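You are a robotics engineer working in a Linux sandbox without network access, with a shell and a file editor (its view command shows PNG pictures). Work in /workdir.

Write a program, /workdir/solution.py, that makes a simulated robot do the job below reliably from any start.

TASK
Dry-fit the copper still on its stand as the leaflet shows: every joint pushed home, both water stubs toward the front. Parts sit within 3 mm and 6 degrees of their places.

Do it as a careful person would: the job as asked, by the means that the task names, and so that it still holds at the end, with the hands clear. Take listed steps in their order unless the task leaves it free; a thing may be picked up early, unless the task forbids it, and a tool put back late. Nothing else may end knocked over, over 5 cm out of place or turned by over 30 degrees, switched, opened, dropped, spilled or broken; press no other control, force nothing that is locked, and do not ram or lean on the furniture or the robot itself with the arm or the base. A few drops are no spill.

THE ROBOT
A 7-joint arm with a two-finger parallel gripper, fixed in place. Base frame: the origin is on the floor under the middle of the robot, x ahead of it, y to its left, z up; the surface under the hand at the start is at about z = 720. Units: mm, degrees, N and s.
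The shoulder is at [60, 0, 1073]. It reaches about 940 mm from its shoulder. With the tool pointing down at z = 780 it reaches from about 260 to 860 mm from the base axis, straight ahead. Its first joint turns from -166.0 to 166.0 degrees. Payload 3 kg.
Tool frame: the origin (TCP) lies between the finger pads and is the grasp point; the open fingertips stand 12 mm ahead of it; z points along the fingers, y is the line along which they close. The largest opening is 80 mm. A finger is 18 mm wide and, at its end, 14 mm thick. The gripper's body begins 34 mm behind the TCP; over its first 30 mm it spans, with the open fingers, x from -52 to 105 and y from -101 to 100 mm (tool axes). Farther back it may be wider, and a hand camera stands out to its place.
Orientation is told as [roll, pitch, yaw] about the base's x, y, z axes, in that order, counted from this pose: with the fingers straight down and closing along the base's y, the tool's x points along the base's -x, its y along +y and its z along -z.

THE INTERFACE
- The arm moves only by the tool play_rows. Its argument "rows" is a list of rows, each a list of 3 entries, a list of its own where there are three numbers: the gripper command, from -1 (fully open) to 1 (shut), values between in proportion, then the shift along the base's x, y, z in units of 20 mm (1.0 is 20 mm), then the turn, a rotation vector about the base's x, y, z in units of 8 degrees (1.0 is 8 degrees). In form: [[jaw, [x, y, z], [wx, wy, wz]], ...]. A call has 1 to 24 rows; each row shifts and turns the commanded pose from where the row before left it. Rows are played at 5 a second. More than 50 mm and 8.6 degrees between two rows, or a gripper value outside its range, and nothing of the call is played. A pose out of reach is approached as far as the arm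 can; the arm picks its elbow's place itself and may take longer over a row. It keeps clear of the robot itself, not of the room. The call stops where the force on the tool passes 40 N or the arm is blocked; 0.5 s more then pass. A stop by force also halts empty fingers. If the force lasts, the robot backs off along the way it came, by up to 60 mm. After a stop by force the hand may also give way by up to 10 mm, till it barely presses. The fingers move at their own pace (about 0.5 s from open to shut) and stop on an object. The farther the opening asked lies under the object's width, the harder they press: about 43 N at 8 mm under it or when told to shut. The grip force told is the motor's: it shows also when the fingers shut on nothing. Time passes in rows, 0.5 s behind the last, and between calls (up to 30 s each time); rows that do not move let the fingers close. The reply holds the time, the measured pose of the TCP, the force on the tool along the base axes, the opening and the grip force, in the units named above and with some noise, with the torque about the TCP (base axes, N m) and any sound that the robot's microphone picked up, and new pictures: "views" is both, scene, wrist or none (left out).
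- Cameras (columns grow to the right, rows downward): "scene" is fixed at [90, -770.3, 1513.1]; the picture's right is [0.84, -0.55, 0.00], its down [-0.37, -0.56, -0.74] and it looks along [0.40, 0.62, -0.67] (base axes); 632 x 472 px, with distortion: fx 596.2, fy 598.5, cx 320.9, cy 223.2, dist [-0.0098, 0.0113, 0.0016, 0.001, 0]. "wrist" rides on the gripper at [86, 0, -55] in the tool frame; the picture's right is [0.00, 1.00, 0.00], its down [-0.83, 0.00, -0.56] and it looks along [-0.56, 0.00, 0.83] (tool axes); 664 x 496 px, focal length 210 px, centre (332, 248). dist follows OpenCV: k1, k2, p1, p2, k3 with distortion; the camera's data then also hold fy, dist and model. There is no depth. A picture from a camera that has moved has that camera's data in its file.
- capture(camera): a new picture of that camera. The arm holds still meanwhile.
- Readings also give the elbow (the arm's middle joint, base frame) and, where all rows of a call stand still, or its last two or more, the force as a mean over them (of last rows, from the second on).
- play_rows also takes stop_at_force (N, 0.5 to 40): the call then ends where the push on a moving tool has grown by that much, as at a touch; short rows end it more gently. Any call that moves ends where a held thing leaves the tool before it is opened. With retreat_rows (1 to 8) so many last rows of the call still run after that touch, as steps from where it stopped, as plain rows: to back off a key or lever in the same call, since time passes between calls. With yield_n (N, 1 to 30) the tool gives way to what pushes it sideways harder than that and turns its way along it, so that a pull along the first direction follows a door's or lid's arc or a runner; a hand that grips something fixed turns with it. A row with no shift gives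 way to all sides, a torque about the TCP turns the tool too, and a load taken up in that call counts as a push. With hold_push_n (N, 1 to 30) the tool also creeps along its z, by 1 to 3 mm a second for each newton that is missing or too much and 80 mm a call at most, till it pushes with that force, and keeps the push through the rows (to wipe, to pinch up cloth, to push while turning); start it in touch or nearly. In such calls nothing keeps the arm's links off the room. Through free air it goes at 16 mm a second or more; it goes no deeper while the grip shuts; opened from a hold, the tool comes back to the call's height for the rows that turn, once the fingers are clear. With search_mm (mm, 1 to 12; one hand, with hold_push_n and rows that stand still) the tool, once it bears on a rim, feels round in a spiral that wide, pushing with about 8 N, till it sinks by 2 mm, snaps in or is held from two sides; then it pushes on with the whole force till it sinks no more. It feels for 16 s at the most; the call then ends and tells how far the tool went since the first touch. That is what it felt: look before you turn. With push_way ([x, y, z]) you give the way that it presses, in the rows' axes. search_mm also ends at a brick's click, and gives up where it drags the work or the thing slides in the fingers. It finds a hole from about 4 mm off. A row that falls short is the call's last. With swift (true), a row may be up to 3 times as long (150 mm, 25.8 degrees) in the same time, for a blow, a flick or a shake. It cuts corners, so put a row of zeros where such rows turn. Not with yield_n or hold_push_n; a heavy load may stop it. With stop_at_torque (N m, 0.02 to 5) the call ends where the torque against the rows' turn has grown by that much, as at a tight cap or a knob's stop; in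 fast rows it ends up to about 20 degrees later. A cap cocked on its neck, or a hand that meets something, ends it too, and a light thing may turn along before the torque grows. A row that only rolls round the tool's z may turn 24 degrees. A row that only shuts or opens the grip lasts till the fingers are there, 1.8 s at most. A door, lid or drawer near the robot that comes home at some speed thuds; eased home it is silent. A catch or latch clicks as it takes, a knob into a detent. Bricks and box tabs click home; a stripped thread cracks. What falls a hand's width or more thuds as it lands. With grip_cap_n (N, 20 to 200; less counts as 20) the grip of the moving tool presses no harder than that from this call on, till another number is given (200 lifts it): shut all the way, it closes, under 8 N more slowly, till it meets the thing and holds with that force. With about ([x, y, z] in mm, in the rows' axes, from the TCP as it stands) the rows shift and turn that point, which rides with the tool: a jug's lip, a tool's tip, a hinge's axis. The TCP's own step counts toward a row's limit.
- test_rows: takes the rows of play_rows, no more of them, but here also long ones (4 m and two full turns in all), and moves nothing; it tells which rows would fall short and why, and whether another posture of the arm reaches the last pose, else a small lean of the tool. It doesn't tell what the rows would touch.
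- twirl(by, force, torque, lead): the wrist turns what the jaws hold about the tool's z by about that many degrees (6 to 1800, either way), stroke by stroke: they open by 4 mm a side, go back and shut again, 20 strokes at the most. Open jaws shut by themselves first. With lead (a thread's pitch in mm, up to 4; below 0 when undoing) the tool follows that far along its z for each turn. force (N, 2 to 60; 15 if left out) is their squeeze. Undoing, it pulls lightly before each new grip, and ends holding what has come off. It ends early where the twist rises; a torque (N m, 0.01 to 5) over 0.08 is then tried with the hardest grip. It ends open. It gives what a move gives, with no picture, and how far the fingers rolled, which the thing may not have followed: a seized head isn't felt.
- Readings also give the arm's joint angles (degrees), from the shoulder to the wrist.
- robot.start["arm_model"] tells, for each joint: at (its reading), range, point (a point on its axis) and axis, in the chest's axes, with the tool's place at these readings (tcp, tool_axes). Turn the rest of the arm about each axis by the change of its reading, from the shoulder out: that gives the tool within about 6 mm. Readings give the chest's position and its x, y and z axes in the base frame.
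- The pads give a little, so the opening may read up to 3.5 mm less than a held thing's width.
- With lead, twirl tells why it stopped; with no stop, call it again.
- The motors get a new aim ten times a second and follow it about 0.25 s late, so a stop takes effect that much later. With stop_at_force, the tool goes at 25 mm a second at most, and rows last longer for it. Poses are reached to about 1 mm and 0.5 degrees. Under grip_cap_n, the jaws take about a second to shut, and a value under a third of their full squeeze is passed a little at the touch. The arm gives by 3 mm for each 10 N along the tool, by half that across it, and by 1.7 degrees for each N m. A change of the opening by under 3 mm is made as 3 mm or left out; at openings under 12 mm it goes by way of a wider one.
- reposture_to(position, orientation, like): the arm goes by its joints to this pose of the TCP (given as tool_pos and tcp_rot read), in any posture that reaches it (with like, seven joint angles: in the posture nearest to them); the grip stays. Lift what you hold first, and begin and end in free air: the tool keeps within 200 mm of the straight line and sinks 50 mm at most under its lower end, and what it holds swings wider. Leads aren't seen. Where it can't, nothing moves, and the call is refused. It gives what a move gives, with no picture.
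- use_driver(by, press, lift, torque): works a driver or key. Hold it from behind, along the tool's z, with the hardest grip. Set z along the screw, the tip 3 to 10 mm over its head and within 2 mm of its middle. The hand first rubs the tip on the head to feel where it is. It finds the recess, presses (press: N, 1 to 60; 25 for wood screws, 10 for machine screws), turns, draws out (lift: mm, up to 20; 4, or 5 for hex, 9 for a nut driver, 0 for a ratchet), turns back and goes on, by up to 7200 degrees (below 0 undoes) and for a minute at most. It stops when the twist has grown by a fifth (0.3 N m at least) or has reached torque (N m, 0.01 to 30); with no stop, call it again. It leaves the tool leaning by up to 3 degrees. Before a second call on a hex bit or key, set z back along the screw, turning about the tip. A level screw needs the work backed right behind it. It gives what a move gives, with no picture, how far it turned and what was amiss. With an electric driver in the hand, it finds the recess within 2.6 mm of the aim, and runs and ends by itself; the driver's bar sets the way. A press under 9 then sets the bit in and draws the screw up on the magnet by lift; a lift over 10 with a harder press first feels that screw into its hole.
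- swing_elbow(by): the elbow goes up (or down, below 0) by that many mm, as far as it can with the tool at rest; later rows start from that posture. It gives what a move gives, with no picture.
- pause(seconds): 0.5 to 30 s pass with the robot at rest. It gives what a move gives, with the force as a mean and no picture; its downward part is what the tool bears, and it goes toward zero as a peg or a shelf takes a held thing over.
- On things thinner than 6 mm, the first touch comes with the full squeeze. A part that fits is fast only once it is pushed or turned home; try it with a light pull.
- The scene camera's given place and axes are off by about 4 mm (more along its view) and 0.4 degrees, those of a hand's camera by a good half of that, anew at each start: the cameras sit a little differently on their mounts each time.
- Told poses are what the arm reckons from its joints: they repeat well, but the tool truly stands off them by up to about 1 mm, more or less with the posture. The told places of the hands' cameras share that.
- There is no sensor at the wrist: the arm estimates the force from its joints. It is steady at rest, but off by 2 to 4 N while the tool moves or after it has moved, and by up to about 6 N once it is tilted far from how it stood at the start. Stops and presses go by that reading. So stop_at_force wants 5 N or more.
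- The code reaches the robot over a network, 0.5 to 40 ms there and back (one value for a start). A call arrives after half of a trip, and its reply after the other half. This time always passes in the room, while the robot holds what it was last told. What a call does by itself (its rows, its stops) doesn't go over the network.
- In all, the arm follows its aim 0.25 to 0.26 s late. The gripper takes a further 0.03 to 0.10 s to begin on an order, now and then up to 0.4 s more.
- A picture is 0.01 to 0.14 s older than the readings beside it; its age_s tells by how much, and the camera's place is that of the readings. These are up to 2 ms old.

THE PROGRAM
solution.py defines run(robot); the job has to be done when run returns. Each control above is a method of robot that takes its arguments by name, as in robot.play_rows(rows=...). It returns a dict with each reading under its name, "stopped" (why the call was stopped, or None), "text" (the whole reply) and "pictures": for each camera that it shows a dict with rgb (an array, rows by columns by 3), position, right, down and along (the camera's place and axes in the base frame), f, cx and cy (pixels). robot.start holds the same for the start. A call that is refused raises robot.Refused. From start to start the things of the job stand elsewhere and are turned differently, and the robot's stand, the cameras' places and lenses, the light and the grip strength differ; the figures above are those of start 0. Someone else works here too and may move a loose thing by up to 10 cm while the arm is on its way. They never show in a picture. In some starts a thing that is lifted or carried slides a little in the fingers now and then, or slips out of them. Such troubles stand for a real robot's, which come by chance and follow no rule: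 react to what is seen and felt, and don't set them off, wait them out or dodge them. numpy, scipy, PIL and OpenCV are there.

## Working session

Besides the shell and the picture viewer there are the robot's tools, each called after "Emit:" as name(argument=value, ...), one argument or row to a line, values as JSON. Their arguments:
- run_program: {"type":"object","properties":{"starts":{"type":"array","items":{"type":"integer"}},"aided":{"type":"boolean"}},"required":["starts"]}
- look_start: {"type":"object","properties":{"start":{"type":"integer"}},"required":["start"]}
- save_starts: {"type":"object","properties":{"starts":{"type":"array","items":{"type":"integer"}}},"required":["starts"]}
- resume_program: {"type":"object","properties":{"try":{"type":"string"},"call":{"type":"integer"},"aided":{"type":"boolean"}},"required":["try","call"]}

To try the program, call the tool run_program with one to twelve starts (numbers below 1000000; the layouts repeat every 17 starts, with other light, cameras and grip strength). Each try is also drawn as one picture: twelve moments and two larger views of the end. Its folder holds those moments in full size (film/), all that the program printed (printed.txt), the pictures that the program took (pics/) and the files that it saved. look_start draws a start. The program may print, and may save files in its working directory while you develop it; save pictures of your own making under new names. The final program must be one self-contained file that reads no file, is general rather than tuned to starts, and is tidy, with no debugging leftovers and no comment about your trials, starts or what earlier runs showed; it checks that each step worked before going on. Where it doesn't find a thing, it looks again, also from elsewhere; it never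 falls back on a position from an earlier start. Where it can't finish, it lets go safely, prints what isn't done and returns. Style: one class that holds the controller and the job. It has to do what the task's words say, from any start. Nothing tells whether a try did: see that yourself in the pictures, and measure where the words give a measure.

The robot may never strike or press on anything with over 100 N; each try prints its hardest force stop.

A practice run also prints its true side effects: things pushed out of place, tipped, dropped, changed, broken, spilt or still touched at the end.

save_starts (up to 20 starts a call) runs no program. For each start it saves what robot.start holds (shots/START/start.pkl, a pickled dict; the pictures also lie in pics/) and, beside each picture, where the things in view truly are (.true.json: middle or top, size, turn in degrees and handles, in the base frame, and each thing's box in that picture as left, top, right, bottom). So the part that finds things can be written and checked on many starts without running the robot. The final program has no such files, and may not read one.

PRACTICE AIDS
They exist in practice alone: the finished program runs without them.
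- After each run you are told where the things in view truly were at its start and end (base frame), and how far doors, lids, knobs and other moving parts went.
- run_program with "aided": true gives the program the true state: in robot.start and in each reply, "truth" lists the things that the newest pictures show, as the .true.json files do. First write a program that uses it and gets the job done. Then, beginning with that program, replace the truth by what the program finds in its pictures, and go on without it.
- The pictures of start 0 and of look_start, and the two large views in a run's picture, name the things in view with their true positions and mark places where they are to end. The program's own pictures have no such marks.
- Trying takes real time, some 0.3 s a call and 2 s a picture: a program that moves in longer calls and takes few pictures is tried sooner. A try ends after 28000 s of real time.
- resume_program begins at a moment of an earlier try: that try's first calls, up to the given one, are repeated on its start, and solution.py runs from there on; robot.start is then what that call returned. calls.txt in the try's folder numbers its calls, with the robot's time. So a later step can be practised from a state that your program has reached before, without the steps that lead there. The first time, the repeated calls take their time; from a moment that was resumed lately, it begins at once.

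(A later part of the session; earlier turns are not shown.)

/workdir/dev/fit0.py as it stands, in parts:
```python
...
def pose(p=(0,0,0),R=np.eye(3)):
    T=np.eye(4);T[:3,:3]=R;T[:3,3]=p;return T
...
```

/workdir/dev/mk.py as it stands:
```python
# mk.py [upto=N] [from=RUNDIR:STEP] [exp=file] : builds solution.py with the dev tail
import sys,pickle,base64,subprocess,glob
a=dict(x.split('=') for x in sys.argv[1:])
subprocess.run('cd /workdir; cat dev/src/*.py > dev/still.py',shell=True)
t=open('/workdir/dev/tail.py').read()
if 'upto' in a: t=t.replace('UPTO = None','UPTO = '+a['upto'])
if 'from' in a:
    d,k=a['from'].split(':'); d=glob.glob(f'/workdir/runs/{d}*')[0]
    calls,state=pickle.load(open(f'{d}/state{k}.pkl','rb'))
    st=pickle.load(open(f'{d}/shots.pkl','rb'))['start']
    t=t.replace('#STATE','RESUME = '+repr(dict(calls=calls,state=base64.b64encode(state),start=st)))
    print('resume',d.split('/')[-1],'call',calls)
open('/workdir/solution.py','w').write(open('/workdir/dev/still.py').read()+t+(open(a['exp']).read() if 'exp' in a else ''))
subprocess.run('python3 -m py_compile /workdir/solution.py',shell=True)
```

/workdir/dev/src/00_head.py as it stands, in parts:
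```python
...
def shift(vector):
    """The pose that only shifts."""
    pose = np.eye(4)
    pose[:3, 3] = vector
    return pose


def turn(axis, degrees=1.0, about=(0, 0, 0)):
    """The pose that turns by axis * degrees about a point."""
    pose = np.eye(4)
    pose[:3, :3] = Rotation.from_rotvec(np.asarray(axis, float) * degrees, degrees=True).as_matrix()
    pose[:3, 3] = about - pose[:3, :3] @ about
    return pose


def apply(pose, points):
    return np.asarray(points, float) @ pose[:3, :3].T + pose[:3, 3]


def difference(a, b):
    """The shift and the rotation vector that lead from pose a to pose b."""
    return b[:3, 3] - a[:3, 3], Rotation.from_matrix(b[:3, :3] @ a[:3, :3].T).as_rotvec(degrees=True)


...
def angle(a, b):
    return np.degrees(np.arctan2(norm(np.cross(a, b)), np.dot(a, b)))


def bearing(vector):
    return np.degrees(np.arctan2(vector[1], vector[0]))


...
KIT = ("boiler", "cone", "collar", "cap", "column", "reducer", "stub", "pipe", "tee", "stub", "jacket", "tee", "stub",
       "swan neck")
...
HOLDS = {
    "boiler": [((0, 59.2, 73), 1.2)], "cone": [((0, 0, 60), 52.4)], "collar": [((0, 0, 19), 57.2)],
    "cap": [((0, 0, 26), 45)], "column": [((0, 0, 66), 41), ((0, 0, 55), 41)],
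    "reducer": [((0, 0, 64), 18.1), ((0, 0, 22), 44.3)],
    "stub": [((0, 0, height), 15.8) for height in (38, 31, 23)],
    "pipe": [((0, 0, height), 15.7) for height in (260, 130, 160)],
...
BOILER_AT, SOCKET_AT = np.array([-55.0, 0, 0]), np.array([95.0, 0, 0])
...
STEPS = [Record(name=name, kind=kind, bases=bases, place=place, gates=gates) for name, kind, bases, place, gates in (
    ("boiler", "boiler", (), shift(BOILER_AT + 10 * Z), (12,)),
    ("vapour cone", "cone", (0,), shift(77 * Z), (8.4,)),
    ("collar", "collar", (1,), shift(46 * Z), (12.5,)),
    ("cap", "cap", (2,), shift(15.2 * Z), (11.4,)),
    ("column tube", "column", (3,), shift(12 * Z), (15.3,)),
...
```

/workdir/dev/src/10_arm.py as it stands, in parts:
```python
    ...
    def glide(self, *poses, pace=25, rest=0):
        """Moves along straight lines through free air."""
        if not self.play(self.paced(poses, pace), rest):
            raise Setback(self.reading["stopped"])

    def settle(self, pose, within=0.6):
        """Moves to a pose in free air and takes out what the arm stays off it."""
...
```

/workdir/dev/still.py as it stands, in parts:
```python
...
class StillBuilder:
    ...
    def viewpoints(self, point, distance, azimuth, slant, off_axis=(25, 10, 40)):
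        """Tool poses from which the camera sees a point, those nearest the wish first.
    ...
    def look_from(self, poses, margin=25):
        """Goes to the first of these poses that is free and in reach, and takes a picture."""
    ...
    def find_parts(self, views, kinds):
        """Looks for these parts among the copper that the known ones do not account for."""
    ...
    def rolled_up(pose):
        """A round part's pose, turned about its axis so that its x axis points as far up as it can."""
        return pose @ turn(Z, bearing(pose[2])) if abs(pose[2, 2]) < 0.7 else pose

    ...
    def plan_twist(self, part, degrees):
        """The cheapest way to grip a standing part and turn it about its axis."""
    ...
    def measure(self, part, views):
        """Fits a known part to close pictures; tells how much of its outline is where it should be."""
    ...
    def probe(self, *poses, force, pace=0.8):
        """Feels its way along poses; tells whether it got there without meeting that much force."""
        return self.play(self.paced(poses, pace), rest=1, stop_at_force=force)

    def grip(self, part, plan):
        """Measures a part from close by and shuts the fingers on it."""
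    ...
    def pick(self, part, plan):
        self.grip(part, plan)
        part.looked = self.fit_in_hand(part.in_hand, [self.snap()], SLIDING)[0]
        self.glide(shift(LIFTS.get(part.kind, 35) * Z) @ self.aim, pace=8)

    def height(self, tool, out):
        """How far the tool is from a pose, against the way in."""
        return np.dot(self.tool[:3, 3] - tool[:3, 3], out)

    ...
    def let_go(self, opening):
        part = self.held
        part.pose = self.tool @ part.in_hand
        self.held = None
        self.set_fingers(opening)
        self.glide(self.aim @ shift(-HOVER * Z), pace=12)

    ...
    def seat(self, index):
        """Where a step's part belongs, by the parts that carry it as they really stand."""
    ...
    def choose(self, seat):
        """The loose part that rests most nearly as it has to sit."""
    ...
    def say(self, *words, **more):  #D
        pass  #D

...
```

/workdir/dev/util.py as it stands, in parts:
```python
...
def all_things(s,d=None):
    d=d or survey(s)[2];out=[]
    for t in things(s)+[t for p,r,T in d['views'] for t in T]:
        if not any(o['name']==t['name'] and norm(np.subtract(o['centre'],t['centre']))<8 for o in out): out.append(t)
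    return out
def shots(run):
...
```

```bash
cd /workdir; cat > /tmp/exp1.py <<'E'


def experiment(b):
    back = bearing(b.kit[:3, 1]); front = -b.kit[:3, 1]
    def report(label):
        views = [b.look_from(b.viewpoints(apply(b.kit, (95, -15, z)), 150, back + way, 70)) for way, z in ((70, 130), (70, 230), (30, 230))]
        b.say("REPORT", label)
        for i in range(7, 13):
            part = b.fitted[i]
            if i in (9, 12):
                for _ in range(2): b.measure(part, views)
            else: b.measure(part, views)
        for i in range(7, 13):
            part = b.fitted[i]; L = inv(b.kit) @ part.pose
            ax = L[:3, 2] * (1 if L[2, 2] > -.5 else -1)
            b.say("   ", STEPS[i].name, "origin", L[:3, 3] - SOCKET_AT, "lean fwd/side", (np.degrees(-ax[1]), np.degrees(ax[0])) if abs(ax[2]) > .5 else (np.degrees(-ax[2]), np.degrees(ax[0])))
        b.say("   truth", [(t["name"][-6:], t["tilt"], t["centre"]) for t in b.shots[-1]["truth"] if abs(t["centre"][1] + 190) < 9])
    def set_jacket(lean, fwd):
        part = b.fitted[10]
        HOLDS["jacket"] = [((0, 0, 60), 22)]
        plan = b.plan_twist(part, 0)
        b.say("hold", plan.hold.pose[:3, 2], plan.pick.corners[1][:3, :3].ravel())
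        b.grip(part, plan)
        mid = apply(b.kit, SOCKET_AT + (0, -fwd, 179.5))
        now = b.tool @ part.in_hand
        c = apply(now, 60 * Z)
        up = Z + np.radians(lean) * front
        motion = shift((mid - c) * (1, 1, 0)) @ turn(np.degrees(np.cross(now[:3, 2], up)), about=c)
        goal = motion @ b.tool
        b.say("motion", *difference(b.tool, goal))
        b.settle(goal, within=0.3)
        b.say("got", *difference(b.tool, goal))
        b.let_go(plan.hold.opening)
    report("begin")
    set_jacket(1.0, 0)
    report("jacket 1.0")
    set_jacket(2.0, 0)
    report("jacket 2.0")
    part = b.fitted[9]
    part.pose = b.rolled_up(part.pose)
    HOLDS["stub"] = [((0, 0, 33), 15.8)]
    plan = b.plan_twist(part, 0)
    b.grip(part, plan)
    start = b.aim
    now = b.tool @ part.in_hand
    level = turn(np.degrees(np.cross(now[:3, 2], front)), about=apply(now, 6 * Z)) @ b.aim
    b.settle(level)
    for force in (10, 20, 30):
        b.probe(shift(-16 * front) @ level, force=force, pace=1)
        b.say("push", force, b.height(level, front), b.reading["stopped"])
    b.glide(level, pace=2)
    b.say("back", b.height(level, front))
    b.probe(shift(3 * front) @ level, force=6, pace=0.5)
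    b.say("pulled", b.height(level, front), b.reading["stopped"])
    b.probe(shift(-2 * front) @ level, force=8, pace=0.5)
    b.let_go(plan.hold.opening)
    report("stub pushed")
E
python3 dev/mk.py from=015:13 exp=/tmp/exp1.py; tail -3 runs/015_start0/calls.txt | cut -c1-200; sed -n 512,515p runs/015_start0/calls.txt | cut -c1-120
```

```text
resume 015_start0 call 513
561 850.7 s play_rows
562 851.4 s play_rows
563 851.4 s capture
512 774.1 s capture
513 775.2 s play_rows
514 782.0 s play_rows
515 783.3 s play_rows
```

Emit:
resume_program(
  try="015_start0",
  call=513,
  aided=true,
)

```text
start 0: the program ran to its end; ended at 899 s after 94 calls; force stops 0; side effects: none; picture: runs/016_start0/film.png
truly, at the start (base frame, mm): riveted copper boiler middle [579.0, 306.0, 774.0], turned 149.0 degrees; vapour cone middle [339.0, 268.0, 761.0], turned 165.0 degrees; still collar middle [565.0, 120.0, 745.0], turned -90.0 degrees; still cap middle [470.0, 120.0, 745.0], turned -90.0 degrees; column tube middle [344.0, -240.0, 772.0], turned -65.0 degrees; column reducer middle [380.0, 120.0, 766.0], turned -90.0 degrees; copper stub middle [491.0, -435.0, 755.0], turned -170.0 degrees; long condenser pipe middle [575.0, -390.0, 869.0], turned -90.0 degrees; jacket tee middle [490.0, -312.0, 761.0], turned -90.0 degrees; water jacket middle [575.0, -465.0, 792.0], turned -90.0 degrees; jacket tee middle [589.0, -544.0, 749.0], turned -28.0 degrees; copper stub middle [400.0, -335.0, 748.0], turned -90.0 degrees; copper stub middle [400.0, -405.0, 748.0], turned -90.0 degrees; swan neck middle [359.0, -20.0, 749.0], turned 75.0 degrees; still stand middle [500.0, -95.0, 772.0], turned -90.0 degrees; still kit board middle [465.0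, -95.0, 751.0], turned -90.0 degrees
truly, at the end (base frame, mm): riveted copper boiler middle [501.0, -40.0, 784.0], turned 150.0 degrees; vapour cone middle [501.0, -41.0, 848.0], turned 106.0 degrees; still collar middle [501.0, -41.0, 878.0], turned -44.0 degrees; still cap middle [500.0, -41.0, 893.0], turned 0.0 degrees; column tube middle [501.0, -41.0, 932.0], turned -109.0 degrees; column reducer middle [500.0, -41.0, 978.0], turned 165.0 degrees; copper stub middle [501.0, -41.0, 1023.0], turned -123.0 degrees; long condenser pipe middle [502.0, -190.0, 909.0], turned -149.0 degrees; jacket tee middle [495.0, -191.0, 841.0], turned -179.0 degrees; water jacket middle [503.0, -190.0, 911.0], turned -120.0 degrees; jacket tee middle [496.0, -190.0, 981.0], turned -180.0 degrees; copper stub middle [464.0, -191.0, 839.0], turned -88.0 degrees; copper stub middle [464.0, -191.0, 978.0], turned -75.0 degrees; swan neck middle [359.0, -20.0, 749.0], turned 75.0 degrees; still stand middle [501.0, -95.0, 772.0], turned -90.0 degrees; still kit board middle [465.0, -95.0, 751.0], turned -90.0 degrees
fitted 13 t 898.6 real 198 pics 18
```

```bash
cd /workdir; sed 's/  */ /g' runs/016_start0/log.txt | grep -v "measure " | cut -c1-330
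```

```text
[524 786s 19r v3] REPORT begin F [-0. -3. 2.]
[524 786s 19r v3] condenser pipe origin [-0. -0. 39.77] lean fwd/side [0.46 0.05] F [-0. -3. 2.]
[524 786s 19r v3] lower tee origin [ 0.27 0.12 138.04] lean fwd/side [-0.26 0.62] F [-0. -3. 2.]
[524 786s 19r v3] lower water stub origin [ 0.14 -15.34 109.35] lean fwd/side [ 5.68 -0.6 ] F [-0. -3. 2.]
[524 786s 19r v3] water jacket origin [ -0.41 0.45 118.48] lean fwd/side [0.02 0.42] F [-0. -3. 2.]
[524 786s 19r v3] upper tee origin [ -0.03 1.12 220.58] lean fwd/side [ 2.64 -0.67] F [-0. -3. 2.]
[524 786s 19r v3] upper water stub origin [ 0.27 -15.75 249.73] lean fwd/side [ 9.2 -0.73] F [-0. -3. 2.]
[524 786s 19r v3] truth [('r pipe', 1, [499.0, -190.0, 909.0]), ('et tee', 180, [493.0, -190.0, 841.0]), ('jacket', 0, [501.0, -190.0, 911.0]), ('et tee', 4, [493.0, -190.0, 980.0]), ('r stub', 95, [462.0, -190.0, 839.0]), ('r stub', 99, [461.0, -190.0, 977.0])] F [-0. -3. 2.]
[524 786s 20r v3] hold [ 0.98 0. -0.17] [-0.04 -0.97 0.26 -0.16 0.26 0.95 -0.99 0. -0.17] F [-0. -3. 2.]
[536 805s 44r v5] gripped 20.80 22 [-0.13 -0.1 0.46] [-0.06 -0.11 0.05] F [ 0. -4. 3.]
[536 805s 44r v5] motion [-0.65 -0.41 -0. ] [-0.03 -1.03 -0. ] F [ 0. -4. 3.]
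[537 806s 49r v5] got [0.05 0.09 0.1 ] [-0.01 0.02 0.01] F [-1. -2. 3.]
[548 818s 65r v8] REPORT jacket 1.0 F [ 2. -4. 2.]
[548 818s 65r v8] condenser pipe origin [ 0. -0. 39.91] lean fwd/side [0.56 0.31] F [ 2. -4. 2.]
[548 818s 65r v8] lower tee origin [ 0.31 -0.1 137.76] lean fwd/side [0.04 0.76] F [ 2. -4. 2.]
[548 818s 65r v8] lower water stub origin [ 0.14 -15.7 109.64] lean fwd/side [ 6.73 -0.38] F [ 2. -4. 2.]
[548 818s 65r v8] water jacket origin [ -0.16 0.95 117.52] lean fwd/side [0.27 0.45] F [ 2. -4. 2.]
[548 818s 65r v8] upper tee origin [ 0.98 0.61 220.57] lean fwd/side [ 2.77 -0.48] F [ 2. -4. 2.]
[548 818s 65r v8] upper water stub origin [ 1.42 -16.51 249.74] lean fwd/side [ 9.47 -0.77] F [ 2. -4. 2.]
[548 818s 65r v8] truth [('r pipe', 1, [499.0, -191.0, 909.0]), ('et tee', 180, [493.0, -190.0, 841.0]), ('jacket', 0, [500.0, -191.0, 911.0]), ('et tee', 4, [492.0, -191.0, 980.0]), ('r stub', 96, [462.0, -190.0, 838.0]), ('r stub', 99, [461.0, -191.0, 977.0])] F [ 2. -4. 2.]
[548 818s 67r v8] hold [ 0.98 0. -0.17] [-0.04 -0.97 0.26 -0.16 0.26 0.95 -0.99 -0. -0.17] F [ 2. -4. 2.]
[563 840s 89r v10] gripped 20.80 22 [-0.3 -0.21 0.12] [-0.26 -0.08 0.24] F [-1. -2. 2.]
[563 840s 89r v10] motion [-0.19 0.25 -0. ] [-0.17 -1.74 -0.01] F [-1. -2. 2.]
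[565 842s 98r v10] got [ 0.11 0.05 -0.2 ] [ 0.1 0.04 -0.06] F [-3. -2. 4.]
[576 854s 114r v13] REPORT jacket 2.0 F [ 1. -3. 2.]
[576 854s 114r v13] condenser pipe origin [-0. -0. 39.78] lean fwd/side [-0.16 -0.04] F [ 1. -3. 2.]
[576 854s 114r v13] lower tee origin [ 0.27 0.98 138.04] lean fwd/side [-1.14 0.49] F [ 1. -3. 2.]
[576 854s 114r v13] lower water stub origin [ -0.15 -14.98 109.3 ] lean fwd/side [4.03 0.24] F [ 1. -3. 2.]
[576 854s 114r v13] water jacket origin [ -0.06 1.59 117.77] lean fwd/side [0.6 0.1] F [ 1. -3. 2.]
[576 854s 114r v13] upper tee origin [ 0.12 1.21 220.45] lean fwd/side [ 1.09 -0.52] F [ 1. -3. 2.]
[576 854s 114r v13] upper water stub origin [ 0.22 -15.44 250.42] lean fwd/side [ 7.76 -1.17] F [ 1. -3. 2.]
[576 854s 114r v13] truth [('r pipe', 0, [500.0, -190.0, 909.0]), ('et tee', 179, [494.0, -190.0, 841.0]), ('jacket', 0, [501.0, -190.0, 911.0]), ('et tee', 1, [494.0, -190.0, 981.0]), ('r stub', 94, [462.0, -190.0, 839.0]), ('r stub', 97, [462.0, -190.0, 979.0])] F [ 1. -3. 2.]
[587 871s 135r v15] gripped 15.00 15.80 [ 0.15 0.27 -0.64] [-0.09 0.08 0.33] F [ 2. -4. 1.]
[590 875s 148r v15] push 10 -1.09 stopped in row 5: the force on the tool changed by as much as was asked; the commanded pose now lies on the row's line, as far along as the tool got F [-1. -4. 3.]
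[591 877s 155r v15] push 20 -1.69 stopped in row 8: the force on the tool changed by as much as was asked; the commanded pose now lies on the row's line, as far along as the tool got F [-3. -3. 6.]
[592 880s 164r v15] push 30 -3.39 stopped in row 10: the force on the tool changed by as much as was asked; the commanded pose now lies on the row's line, as far along as the tool got F [-5. -3. 4.]
[593 881s 166r v15] back -1.39 F [ 0. -3. 2.]
[594 882s 172r v15] pulled 2.61 None F [ 1. -3. 2.]
[607 899s 197r v18] REPORT stub pushed F [ 1. -4. 4.]
[607 899s 198r v18] condenser pipe origin [-0. 0. 39.74] lean fwd/side [-0.46 0.03] F [ 1. -4. 4.]
[607 899s 198r v18] lower tee origin [ 0.4 2.65 137.57] lean fwd/side [-0.93 0.38] F [ 1. -4. 4.]
[607 899s 198r v18] lower water stub origin [ 0.91 -12.81 108.93] lean fwd/side [ 4.1 -0.67] F [ 1. -4. 4.]
[607 899s 198r v18] water jacket origin [ -0.16 2.95 117.86] lean fwd/side [-0.43 0.51] F [ 1. -4. 4.]
[607 899s 198r v18] upper tee origin [ -0.2 4.69 220.33] lean fwd/side [3.2 0.22] F [ 1. -4. 4.]
[607 899s 198r v18] upper water stub origin [ 0.09 -13.37 249. ] lean fwd/side [8.13 0.35] F [ 1. -4. 4.]
[607 899s 198r v18] truth [('r pipe', 0, [502.0, -190.0, 909.0]), ('et tee', 179, [495.0, -191.0, 841.0]), ('jacket', 1, [503.0, -190.0, 911.0]), ('et tee', 3, [496.0, -190.0, 981.0]), ('r stub', 94, [464.0, -191.0, 839.0]), ('r stub', 99, [464.0, -191.0, 978.0])] F [ 1. -4. 4.]
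```

```bash
cd /workdir
cat > /tmp/exp2.py <<'E'


def experiment(b):
    back = bearing(b.kit[:3, 1]); front = -b.kit[:3, 1]; side = b.kit[:3, 0]
    def report(label):
        views = [b.look_from(b.viewpoints(apply(b.kit, (95, -15, z)), 150, back + way, 70)) for way, z in ((70, 130), (70, 230), (30, 230))]
        for i in range(7, 13):
            for _ in range(2): b.measure(b.fitted[i], views)
        out = []
        for i in range(7, 13):
            part = b.fitted[i]; L = inv(b.kit) @ part.pose
            ax = L[:3, 2] * (1 if L[2, 2] > -.5 else -1)
            out += [STEPS[i].kind, (-L[1, 3], np.degrees(-ax[1 if abs(ax[2]) > .5 else 2]))]
        b.say("REPORT", label, *out)
        b.say("   truth", [(t["tilt"], t["centre"][0], t["centre"][2]) for t in b.shots[-1]["truth"] if abs(t["centre"][1] + 190) < 9])
    def lever(up, fwd, push):
        part = b.fitted[12]
        part.pose = b.rolled_up(part.pose)
        HOLDS["stub"] = [((0, 0, 33), 15.8)]
        plan = b.plan_twist(part, 0)
        b.grip(part, plan)
        now = b.tool @ part.in_hand
        hub = apply(b.kit, (95, -21, 249.8))
        level = shift(hub - apply(now, 6 * Z)) @ turn(np.degrees(np.cross(now[:3, 2], front)), about=apply(now, 6 * Z)) @ b.tool
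        b.settle(level)
        b.probe(shift(-push * front) @ level, force=10, pace=1)
        b.say("push", b.height(level, front))
        tilted = turn(np.cross(front, Z), up, about=hub) @ level
        here = b.height(level, front)
        b.glide(shift(here * front) @ tilted, pace=3)
        b.glide(shift(fwd * front) @ tilted, pace=1)
        b.settle(shift(fwd * front) @ tilted, within=0.4)
        b.say("levered", *difference(shift(fwd * front) @ tilted, b.tool))
        b.glide(shift(-0.5 * Z + min(fwd, 0.3) * front) @ turn(np.cross(front, Z), -3, about=hub) @ level, pace=1, rest=1)
        b.let_go(plan.hold.opening)
        report(f"lever {up} {fwd} {push}")
    def tee(lean, fwd):
        part = b.fitted[11]
        plan = b.plan_twist(part, 0)
        b.say("hold", plan.hold.pose[:3, 3], plan.pick.corners[1][:3, :3].ravel())
        b.grip(part, plan)
        now = b.tool @ part.in_hand
        top = apply(b.kit, (95, -fwd, 272))
        c = apply(now, 51 * Z)
        goal = shift((top - c) * (1, 1, 0)) @ turn(np.degrees(np.cross(now[:3, 2], Z + np.radians(lean) * front)), about=c) @ b.tool
        b.settle(goal, within=0.3)
        b.say("got", *difference(b.tool, goal))
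        b.let_go(plan.hold.opening)
        report(f"tee {lean} {fwd}")
    lever(7.5, 0.5, 6)
    lever(10, 0.5, 6)
    lever(10, 2, 6)
    tee(-2, 0)
    tee(-3.5, 0.5)
E
python3 dev/mk.py from=015:13 exp=/tmp/exp2.py
```

```text
resume 015_start0 call 513
```

Emit:
resume_program(
  try="015_start0",
  call=513,
  aided=true,
)

```text
start 0: the program ran to its end; ended at 991 s after 168 calls; force stops 0; side effects: none; picture: runs/017_start0/film.png
truly, at the start (base frame, mm): riveted copper boiler middle [579.0, 306.0, 774.0], turned 149.0 degrees; vapour cone middle [339.0, 268.0, 761.0], turned 165.0 degrees; still collar middle [565.0, 120.0, 745.0], turned -90.0 degrees; still cap middle [470.0, 120.0, 745.0], turned -90.0 degrees; column tube middle [344.0, -240.0, 772.0], turned -65.0 degrees; column reducer middle [380.0, 120.0, 766.0], turned -90.0 degrees; copper stub middle [491.0, -435.0, 755.0], turned -170.0 degrees; long condenser pipe middle [575.0, -390.0, 869.0], turned -90.0 degrees; jacket tee middle [490.0, -312.0, 761.0], turned -90.0 degrees; water jacket middle [575.0, -465.0, 792.0], turned -90.0 degrees; jacket tee middle [589.0, -544.0, 749.0], turned -28.0 degrees; copper stub middle [400.0, -335.0, 748.0], turned -90.0 degrees; copper stub middle [400.0, -405.0, 748.0], turned -90.0 degrees; swan neck middle [359.0, -20.0, 749.0], turned 75.0 degrees; still stand middle [500.0, -95.0, 772.0], turned -90.0 degrees; still kit board middle [465.0, -95.0, 751.0], turned -90.0 degrees
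truly, at the end (base frame, mm): riveted copper boiler middle [500.0, -40.0, 784.0], turned 149.0 degrees; vapour cone middle [500.0, -40.0, 848.0], turned 106.0 degrees; still collar middle [500.0, -40.0, 878.0], turned -45.0 degrees; still cap middle [500.0, -41.0, 893.0], turned 0.0 degrees; column tube middle [500.0, -41.0, 932.0], turned -110.0 degrees; column reducer middle [500.0, -41.0, 978.0], turned 165.0 degrees; copper stub middle [500.0, -41.0, 1023.0], turned -123.0 degrees; long condenser pipe middle [498.0, -190.0, 909.0], turned -150.0 degrees; jacket tee middle [493.0, -190.0, 840.0], turned 180.0 degrees; water jacket middle [498.0, -190.0, 911.0], turned -119.0 degrees; jacket tee middle [490.0, -190.0, 981.0], turned -179.0 degrees; copper stub middle [461.0, -190.0, 837.0], turned -86.0 degrees; copper stub middle [458.0, -191.0, 979.0], turned -79.0 degrees; swan neck middle [359.0, -20.0, 749.0], turned 75.0 degrees; still stand middle [500.0, -95.0, 772.0], turned -90.0 degrees; still kit board middle [465.0, -95.0, 751.0], turned -90.0 degrees
fitted 13 t 991.5 real 319 pics 25
```

```bash
cd /workdir; sed 's/  */ /g' runs/017_start0/log.txt | grep -v "measure " | cut -c1-260
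```

```text
[527 791s 13r v2] gripped 14.50 15.80 [-0.46 -0.03 0.28] [ 0.12 0.16 -0.42] F [-0. -3. 2.]
[530 795s 22r v2] push -4.92 F [ 0. -3. 2.]
[536 801s 46r v2] levered [0.27 0.13 0.48] [ 0.13 -0.17 -0.02] F [ 1. -2. 10.]
[549 819s 70r v5] REPORT lever 7.5 0.5 6 pipe [0. 0.32] tee [-0.31 -0.16] stub [15.28 5.49] jacket [-0.63 -0.24] tee [-1.89 3.83] stub [16.62 9.49] F [ 0. -3. 2.]
[549 819s 70r v5] truth [(1, 499.0, 909.0), (180, 493.0, 841.0), (0, 500.0, 911.0), (4, 493.0, 980.0), (95, 462.0, 839.0), (99, 460.0, 977.0)] F [ 0. -3. 2.]
[562 834s 86r v7] gripped 14.80 15.80 [-0.38 -0.14 -0.38] [ 0.07 -0.15 0.23] F [ 1. -3. 1.]
[564 838s 98r v7] push -6.24 F [-1. -2. -0.]
[570 844s 117r v7] levered [-0.02 -0.46 0.4 ] [0.11 0.19 0.1 ] F [-0. -1. 3.]
[583 860s 139r v10] REPORT lever 10 0.5 6 pipe [-0. 0.29] tee [0.46 0.52] stub [15.55 5.56] jacket [-0.14 0.91] tee [0.66 0.73] stub [16.22 5.06] F [-1. -2. 3.]
[583 860s 139r v10] truth [(0, 499.0, 909.0), (179, 493.0, 841.0), (1, 499.0, 911.0), (1, 492.0, 981.0), (96, 461.0, 838.0), (96, 461.0, 979.0)] F [-1. -2. 3.]
[593 873s 150r v12] gripped 14.80 15.80 [-0.03 -0.33 -0.18] [-0.02 -0.13 0.03] F [ 1. -3. 1.]
[595 877s 158r v12] push -5.47 F [ 0. -4. 2.]
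[601 883s 178r v12] levered [-0.45 -0.16 0.24] [-0.13 -0.26 0.13] F [ 1. -3. 8.]
[615 902s 199r v15] REPORT lever 10 2 6 pipe [0. 0.32] tee [0.72 0.72] stub [15.69 6. ] jacket [0.14 0.94] tee [1.38 0.01] stub [16.39 5.59] F [ 1. -3. 2.]
[615 902s 199r v15] truth [(0, 499.0, 909.0), (179, 493.0, 841.0), (1, 499.0, 911.0), (1, 492.0, 981.0), (96, 461.0, 838.0), (96, 461.0, 979.0)] F [ 1. -3. 2.]
[615 902s 201r v15] hold [ 0. 0. 33.] [-0.3 -0.24 -0.92 -0.06 0.97 -0.23 0.95 -0.01 -0.31] F [ 1. -3. 2.]
[631 925s 228r v17] gripped 24.40 24.60 [ 0.21 0.46 -0.33] [0.03 0.04 0.34] F [-2. 1. -0.]
[635 929s 243r v17] got [ 0.05 0.22 -0.3 ] [-0.14 -0.2 0.05] F [-3. 1. 3.]
[648 944s 262r v20] REPORT tee -2 0 pipe [0. 0.3] tee [0.53 0.54] stub [15.59 5.52] jacket [0.25 0.62] tee [1.12 0.13] stub [16.69 5.34] F [ 1. -2. 3.]
[648 944s 262r v20] truth [(0, 499.0, 909.0), (179, 493.0, 841.0), (1, 499.0, 911.0), (1, 492.0, 981.0), (96, 461.0, 838.0), (96, 460.0, 979.0)] F [ 1. -2. 3.]
[648 944s 265r v20] hold [ 0. 0. 33.] [-0.31 -0.02 -0.95 0.01 1. -0.03 0.95 -0.01 -0.31] F [ 1. -2. 3.]
[664 968s 290r v22] gripped 25.30 24.60 [ 0.25 -0.29 0.22] [-0.18 0.09 -0.04] F [-2. 0. 1.]
[667 971s 299r v22] got [ 0.25 -0.06 0.12] [-0.16 -0.01 0.04] F [-2. -1. 2.]
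[681 992s 319r v25] REPORT tee -3.5 0.5 pipe [0. 0.79] tee [1.61 1.82] stub [16.14 6.56] jacket [1.34 0.84] tee [2.27 1.02] stub [18.87 5.78] F [ 1. -1. 3.]
[681 992s 319r v25] truth [(1, 498.0, 909.0), (178, 493.0, 840.0), (1, 498.0, 911.0), (1, 490.0, 981.0), (97, 461.0, 837.0), (96, 458.0, 979.0)] F [ 1. -1. 3.]
```

```bash
cd /workdir
cat dev/ev_plan.py dev/ev_find.py; ls dev/cache
```

```text
import sys; sys.path.insert(0,'/workdir/dev')
from util import *
import os
def found(s):
    f=f'/workdir/dev/cache/found{s}.pkl'
    b,V,d=survey(s)
    if not os.path.exists(f):
        os.makedirs('/workdir/dev/cache',exist_ok=True)
        b.calibrate(V,(8,5,3,1.6,.9,.6));b.find_parts(V,KIT)
        pickle.dump((b.kit,b.parts,b.clutter),open(f,'wb'))
    b.kit,b.parts,b.clutter=pickle.load(open(f,'rb'));return b
if __name__=='__main__':
  for s in map(int,sys.argv[1:]):
    b=found(s);done=[];o=[];t0=time.time()
    for i,st in enumerate(STEPS):
        P=(b.kit if st.base is None else done[st.base])@st.place
        if st.kind=='tee': P=P@turn(Z,bearing(P[:3,:3].T@-b.kit[:3,1]))
        if st.kind=='swan neck': P=b.kit@shift((20,0,apply(inv(b.kit),P[:3,3])[2]))
        horizontal=abs(P[2,2])<.5
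        if horizontal: P=b.rolled_up(P)
        seat=Record(pose=P,out=P[:3,2] if horizontal else Z,gates=st.gates,keyed=st.kind=='tee')
        cands=[p for p in b.parts if p.kind==st.kind and not p.placed]
        cands.sort(key=lambda p:abs((abs if st.kind=='stub' else float)(p.pose[2,2])-P[2,2])+.0001*apply(inv(b.kit),p.pose[:3,3])[0])
        part=cands[0];t=time.time();pl=b.plan(part,seat)
        if pl:
            g=pl.hold.pose;h=g[2,3];tilt=np.degrees(np.arctan2(-g[0,2],-g[2,2]))
            az=lambda T:bearing(b.kit[:3,:3].T@(-T[:3,2] if angle(T[:3,2],-Z)>20 else T[:3,0]))
            o.append(f"{st.name[:9]} {pl.cost:.1f} h{h:.0f} t{tilt:.0f} s{abs(g[0,3]) if st.kind!='swan neck' else 0:.0f} a{az(pl.pick.corners[1]):.0f}>{az(pl.place.corners[1]):.0f}"+(f" S{pl.spin}" if pl.spin and seat.keyed else '')+(f" {time.time()-t:.0f}s" if time.time()-t>5 else ''))
            b.reading=dict(b.reading);b.reading['joint angles']=pl.place.joints
        else: o.append(f"{st.name} NONE {time.time()-t:.0f}s")
        part.pose=P;part.placed=True;done.append(P)
    print(s,f'{time.time()-t0:.0f}s',' | '.join(o),flush=True)
import sys; sys.path.insert(0,'/workdir/dev')
from util import *
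def centre(kind,T):
    p=SHAPES[kind].points;return apply(T,(p.min(0)+p.max(0))/2)
for s in map(int,sys.argv[1:]):
    b,V,d=survey(s);t=time.time()
    q=b.calibrate(V,(8,5,3,1.6,.9,.6))
    b.find_parts(V,KIT);T=all_things(s,d);o=[]
    off=apply(inv(b.kit),true_kit(s)[:3,3])
    for (kind,log) in b.log:
        log=sorted(log,key=lambda l:-l[0])
        err=lambda P:min([(norm(apply(inv(b.kit),centre(kind,P))-apply(inv(true_kit(s)),t['centre'])),t['tilt'],t['yaw']) for t in T if KIND.get(t['name'])==kind])
        e,tl,yw=err(log[0][3]);wrong=max([l[0] for l in log if err(l[3])[0]>12 or abs(angle(l[3][:3,2],Z)-err(l[3])[1])>30],default=0)
        a=angle(log[0][3][:3,2],Z)-tl
        y=f" y{wrap(bearing(log[0][3][:3,0])-yw):.0f}" if kind=='tee' and tl<45 else ''
        o.append(f"{kind[:4]} {log[0][0]:.1f}/{wrong:.1f}"+(f" E{e:.0f}" if e>3 else '')+(f" A{a:.0f}" if abs(a)>3 else '')+y)
    print(s,f'{time.time()-t:.0f}s',' | '.join(o),flush=True)
found0.pkl
found14.pkl
found15.pkl
found4.pkl
found6.pkl
found7.pkl
```

```bash
cd /workdir; python3 - <<'E'
s=open('dev/ev_plan.py').read()
a=s.index("        P=(b.kit if st.base"); z=s.index("        if pl:")
s=s[:a]+"""        seat=b.seat(i);P=seat.pose
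        try: part=b.choose(seat)
        except Setback: o.append(st.name+' MISSING'); part=Record(kind=st.kind,pose=P,placed=True); b.parts.append(part); b.fitted[i]=part; continue
        t=time.time();pl=b.plan(part,seat)
"""+s[z:]
s=s.replace("part.pose=P;part.placed=True;done.append(P)","part.pose=P;part.placed=True;b.fitted[i]=part")
s=s.replace("""            o.append(f"{st.name[:9]}""","""            if pl.cost>4.5 or (seat.keyed) or i in (9,12): o.append(f"{st.name[:9]}""")
s=s.replace("b.find_parts(V,KIT)","b.find_parts(V,KIT)").replace("b.clutter=pickle.load(open(f,'rb'));return b","b.clutter=pickle.load(open(f,'rb'));return b")
open('dev/ev_plan.py','w').write(s)
E
rm dev/cache/*; export OMP_NUM_THREADS=1 OPENBLAS_NUM_THREADS=1; (python3 dev/ev_plan.py 0 1 2 3 4 5 6 7 8 > /tmp/plan_a.txt 2>&1 &) ; (python3 dev/ev_plan.py 15 9 10 11 12 13 14 16 > /tmp/plan_b.txt 2>&1 &); sleep 200; cat /tmp/plan_?.txt
```

```text
0 59s lower tee 7.2 h3 t-108 s8 a-30>-75 S-45 13s | lower wat 2.7 h25 t-72 s8 a90>-25 18s | upper tee 3.1 h38 t52 s6 a-88>120 7s | upper water stub NONE 15s
1 59s lower tee 9.0 h2 t-112 s7 a-30>-60 S-60 13s | lower wat 3.2 h26 t-65 s7 a-86>-33 20s | upper tee 2.7 h37 t58 s7 a-51>-75 5s | upper wat 2.6 h23 t90 s0 a-91>-0 14s
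15 59s lower tee 7.2 h3 t-108 s8 a-29>-75 S-45 14s | lower wat 2.9 h24 t80 s8 a-88>-14 19s | upper tee 5.8 h9 t-90 s4 a178>6 S-60 9s | upper wat 2.3 h23 t90 s0 a-90>-0 13s
9 61s lower tee 7.6 h3 t-108 s8 a-29>-60 S-60 14s | lower water stub NONE 20s | upper tee 3.1 h38 t52 s6 a-61>120 8s | upper wat 2.3 h23 t90 s0 a-90>-0 13s
```

```bash
cd /workdir; sleep 420; cat /tmp/plan_?.txt | cut -c1-330; cat > /tmp/t.py <<'E'
import sys; sys.path.insert(0,'/workdir/dev')
from util import *
for s in (0,1,9,15):
    kit,parts,cl=pickle.load(open(f'/workdir/dev/cache/found{s}.pkl','rb'))
    print(s,[(apply(inv(kit)@p.pose,23*Z).round(1).tolist(),(inv(kit)@p.pose)[:3,2].round(2).tolist()) for p in parts if p.kind=='stub' and abs(p.pose[2,2])<.5])
E
python3 /tmp/t.py
```

```text
0 59s lower tee 7.2 h3 t-108 s8 a-30>-75 S-45 13s | lower wat 2.7 h25 t-72 s8 a90>-25 18s | upper tee 3.1 h38 t52 s6 a-88>120 7s | upper water stub NONE 15s
1 59s lower tee 9.0 h2 t-112 s7 a-30>-60 S-60 13s | lower wat 3.2 h26 t-65 s7 a-86>-33 20s | upper tee 2.7 h37 t58 s7 a-51>-75 5s | upper wat 2.6 h23 t90 s0 a-91>-0 14s
2 67s lower tee 7.4 h3 t-108 s8 a-29>-60 S-60 15s | lower wat 2.7 h24 t80 s8 a-91>-14 19s | upper tee 3.7 h57 t52 s6 a-75>165 12s | upper wat 2.7 h23 t90 s0 a-87>0 14s
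3 74s lower tee 6.4 h2 t-112 s7 a75>-15 15s | lower wat 2.9 h25 t72 s8 a-90>-25 22s | upper tee 4.2 h62 t45 s6 a-19>150 16s | upper wat 2.3 h23 t90 s0 a-90>-0 14s
4 72s lower tee 10.3 h2 t-112 s7 a-45>-60 S-75 14s | lower wat 3.0 h24 t80 s8 a-88>-14 20s | upper tee 3.9 h61 t52 s6 a-37>165 14s | upper wat 2.5 h23 t90 s0 a-88>-0 13s
5 62s lower tee 7.2 h3 t-108 s8 a-30>-60 S-60 13s | lower wat 2.7 h24 t80 s8 a-90>-14 18s | upper tee 3.8 h56 t65 s0 a-89>15 13s | upper wat 2.6 h23 t90 s0 a-87>-0 12s
6 72s lower tee 6.6 h2 t-112 s7 a76>-15 13s | lower wat 3.0 h26 t-65 s7 a-90>-33 19s | upper tee 5.6 h11 t-72 s8 a-100>-53 S60 12s | upper wat 2.6 h23 t90 s0 a-87>-0 14s
7 74s lower tee 9.0 h2 t-112 s7 a-30>-75 S-45 13s | lower wat 2.6 h24 t80 s4 a-90>-14 18s | upper tee 4.0 h61 t52 s6 a-30>150 15s | upper wat 2.3 h23 t90 s0 a-90>0 13s
15 59s lower tee 7.2 h3 t-108 s8 a-29>-75 S-45 14s | lower wat 2.9 h24 t80 s8 a-88>-14 19s | upper tee 5.8 h9 t-90 s4 a178>6 S-60 9s | upper wat 2.3 h23 t90 s0 a-90>-0 13s
9 61s lower tee 7.6 h3 t-108 s8 a-29>-60 S-60 14s | lower water stub NONE 20s | upper tee 3.1 h38 t52 s6 a-61>120 8s | upper wat 2.3 h23 t90 s0 a-90>-0 13s
10 72s lower tee 7.4 h3 t-108 s8 a-30>-60 S-60 15s | lower wat 2.9 h25 t72 s8 a-88>-25 21s | upper tee 4.5 h61 t52 s6 a-40>-120 17s | upper wat 2.3 h23 t90 s0 a-90>-0 14s
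11 64s lower tee 7.6 h3 t-108 s8 a-29>-75 S-45 15s | lower wat 2.9 h25 t72 s8 a-91>-25 22s | upper tee 3.1 h35 t65 s4 a-80>-75 9s | upper wat 2.4 h23 t90 s0 a-90>-0 14s
12 61s lower tee 6.1 h2 t-112 s7 a76>-15 15s | lower wat 3.0 h26 t-65 s7 a91>-33 21s | upper tee 2.6 h35 t58 s3 a-41>75 | upper wat 2.4 h23 t90 s0 a-90>-0 13s
13 59s lower tee 8.7 h2 t-112 s7 a-30>-60 S-60 13s | lower wat 2.9 h24 t80 s8 a-90>-14 19s | upper tee 3.3 h35 t58 s3 a-80>-75 8s | upper wat 2.5 h23 t90 s0 a-90>-0 12s
14 68s lower tee 7.1 h3 t-108 s8 a-30>-75 S-45 13s | lower wat 2.5 h24 t80 s4 a-90>-14 17s | upper tee 5.2 h63 t30 s4 a-27>105 15s | upper wat 2.4 h23 t90 s0 a-91>-0 12s
16 59s lower tee 9.2 h2 t-112 s7 a-29>-60 S-60 14s | lower wat 2.9 h24 t80 s8 a-89>-14 20s | upper tee 3.1 h38 t52 s6 a87>75 8s | upper wat 2.3 h23 t90 s0 a-90>-0 12s | swan neck NONE 0s
0 [([240.2, -100.3, 15.9], [-0.0, -1.0, -0.0]), ([308.8, -100.0, 15.7], [-0.17, -0.99, -0.0])]
1 [([306.0, -100.1, 15.8], [-0.02, -1.0, -0.0]), ([240.3, -99.9, 15.8], [0.07, -1.0, -0.0])]
9 [([308.7, -100.2, 16.5], [-0.01, -1.0, -0.0]), ([241.5, -99.6, 15.0], [0.08, -1.0, -0.0])]
15 [([310.4, -100.1, 16.0], [0.0, -1.0, -0.0]), ([240.2, -100.1, 16.1], [0.04, -1.0, -0.0])]
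```

```bash
cd /workdir; tail -1 /tmp/plan_a.txt | cut -c1-250; cat > /tmp/t.py <<'E'
import sys; sys.path.insert(0,'/workdir/dev')
from util import *
for s in range(17):
    kit,parts,cl=pickle.load(open(f'/workdir/dev/cache/found{s}.pkl','rb'))
    p=[p for p in parts if p.kind=='swan neck'][0];L=inv(kit)@p.pose
    t=[t for t in all_things(s) if t['name']=='swan neck'][0]
    print(s,L[:3,3].round(0),round(bearing(L[:3,0])),round(angle(L[:3,2],Z),1),'true tilt',t['tilt'],t['foot_top_z'],round(p.score,2), 'kit',kit[:2,3].round(),round(bearing(kit[:3,0])), 'min score', min((round(p.score,2),p.kind) for p in parts), len(parts))
E
python3 /tmp/t.py
```

```text
7 74s lower tee 9.0 h2 t-112 s7 a-30>-75 S-45 13s | lower wat 2.6 h24 t80 s4 a-90>-14 18s | upper tee 4.0 h61 t52 s6 a-30>150 15s | upper wat 2.3 h23 t90 s0 a-90>0 13s
0 [ -75. -141.    0.] 165 1.8 true tilt 0 [732.0, 767.0] 1.89 kit [503. -95.] -90 min score (np.float64(1.53), 'tee') 14
1 [ -73. -161.    1.] 177 2.8 true tilt 0 [732.0, 767.0] 1.87 kit [419. 426.] -45 min score (np.float64(1.51), 'stub') 14
2 [ -34. -145.   -0.] -1 2.6 true tilt 0 [732.0, 767.0] 1.83 kit [454. 464.] -45 min score (np.float64(1.27), 'tee') 14
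3 [ 109. -185.   -5.] -167 4.4 true tilt 5 [720.0, 768.0] 1.73 kit [500.   4.] -90 min score (np.float64(1.66), 'boiler') 14
4 [  70. -173.   -0.] 16 2.0 true tilt 0 [732.0, 767.0] 1.81 kit [384. 462.] -45 min score (np.float64(1.74), 'column') 14
5 [  -1. -194.   -5.] -145 4.4 true tilt 5 [720.0, 768.0] 1.8 kit [491. 428.] -45 min score (np.float64(1.79), 'tee') 14
6 [-117. -167.    0.] 2 3.0 true tilt 0 [732.0, 767.0] 1.91 kit [500.   1.] -90 min score (np.float64(1.27), 'tee') 14
7 [  95. -180.   -0.] 0 1.2 true tilt 0 [732.0, 767.0] 1.83 kit [490. 428.] -45 min score (np.float64(1.71), 'boiler') 14
8 [ -82. -174.   -6.] -23 4.9 true tilt 5 [720.0, 768.0] 2.03 kit [500.   4.] -90 min score (np.float64(1.78), 'tee') 14
9 [ -88. -170.    0.] -13 1.7 true tilt 0 [732.0, 767.0] 1.9 kit [350. 498.] -45 min score (np.float64(1.38), 'tee') 14
10 [  71. -180.   -0.] 7 2.3 true tilt 0 [732.0, 767.0] 1.79 kit [386. 393.] -45 min score (np.float64(1.52), 'tee') 14
11 [ -62. -148.    0.] 29 1.3 true tilt 0 [732.0, 767.0] 1.89 kit [421. 358.] -45 min score (np.float64(1.89), 'swan neck') 14
12 [  28. -189.   -5.] -172 4.9 true tilt 5 [720.0, 768.0] 1.51 kit [503.  57.] -90 min score (np.float64(1.37), 'column') 14
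13 [ -45. -128.    0.] 158 0.5 true tilt 0 [732.0, 767.0] 2.12 kit [421. 499.] -45 min score (np.float64(1.83), 'boiler') 14
14 [ 134. -189.   -5.] -160 4.5 true tilt 5 [720.0, 768.0] 1.93 kit [528. 391.] -45 min score (np.float64(1.64), 'tee') 14
15 [ 111. -140.    1.] 27 1.5 true tilt 0 [732.0, 767.0] 1.84 kit [489. 358.] -45 min score (np.float64(1.3), 'tee') 14
16 [ -82. -127.   -1.] 163 2.4 true tilt 0 [732.0, 767.0] 1.84 kit [385. 397.] -45 min score (np.float64(1.73), 'stub') 14
```

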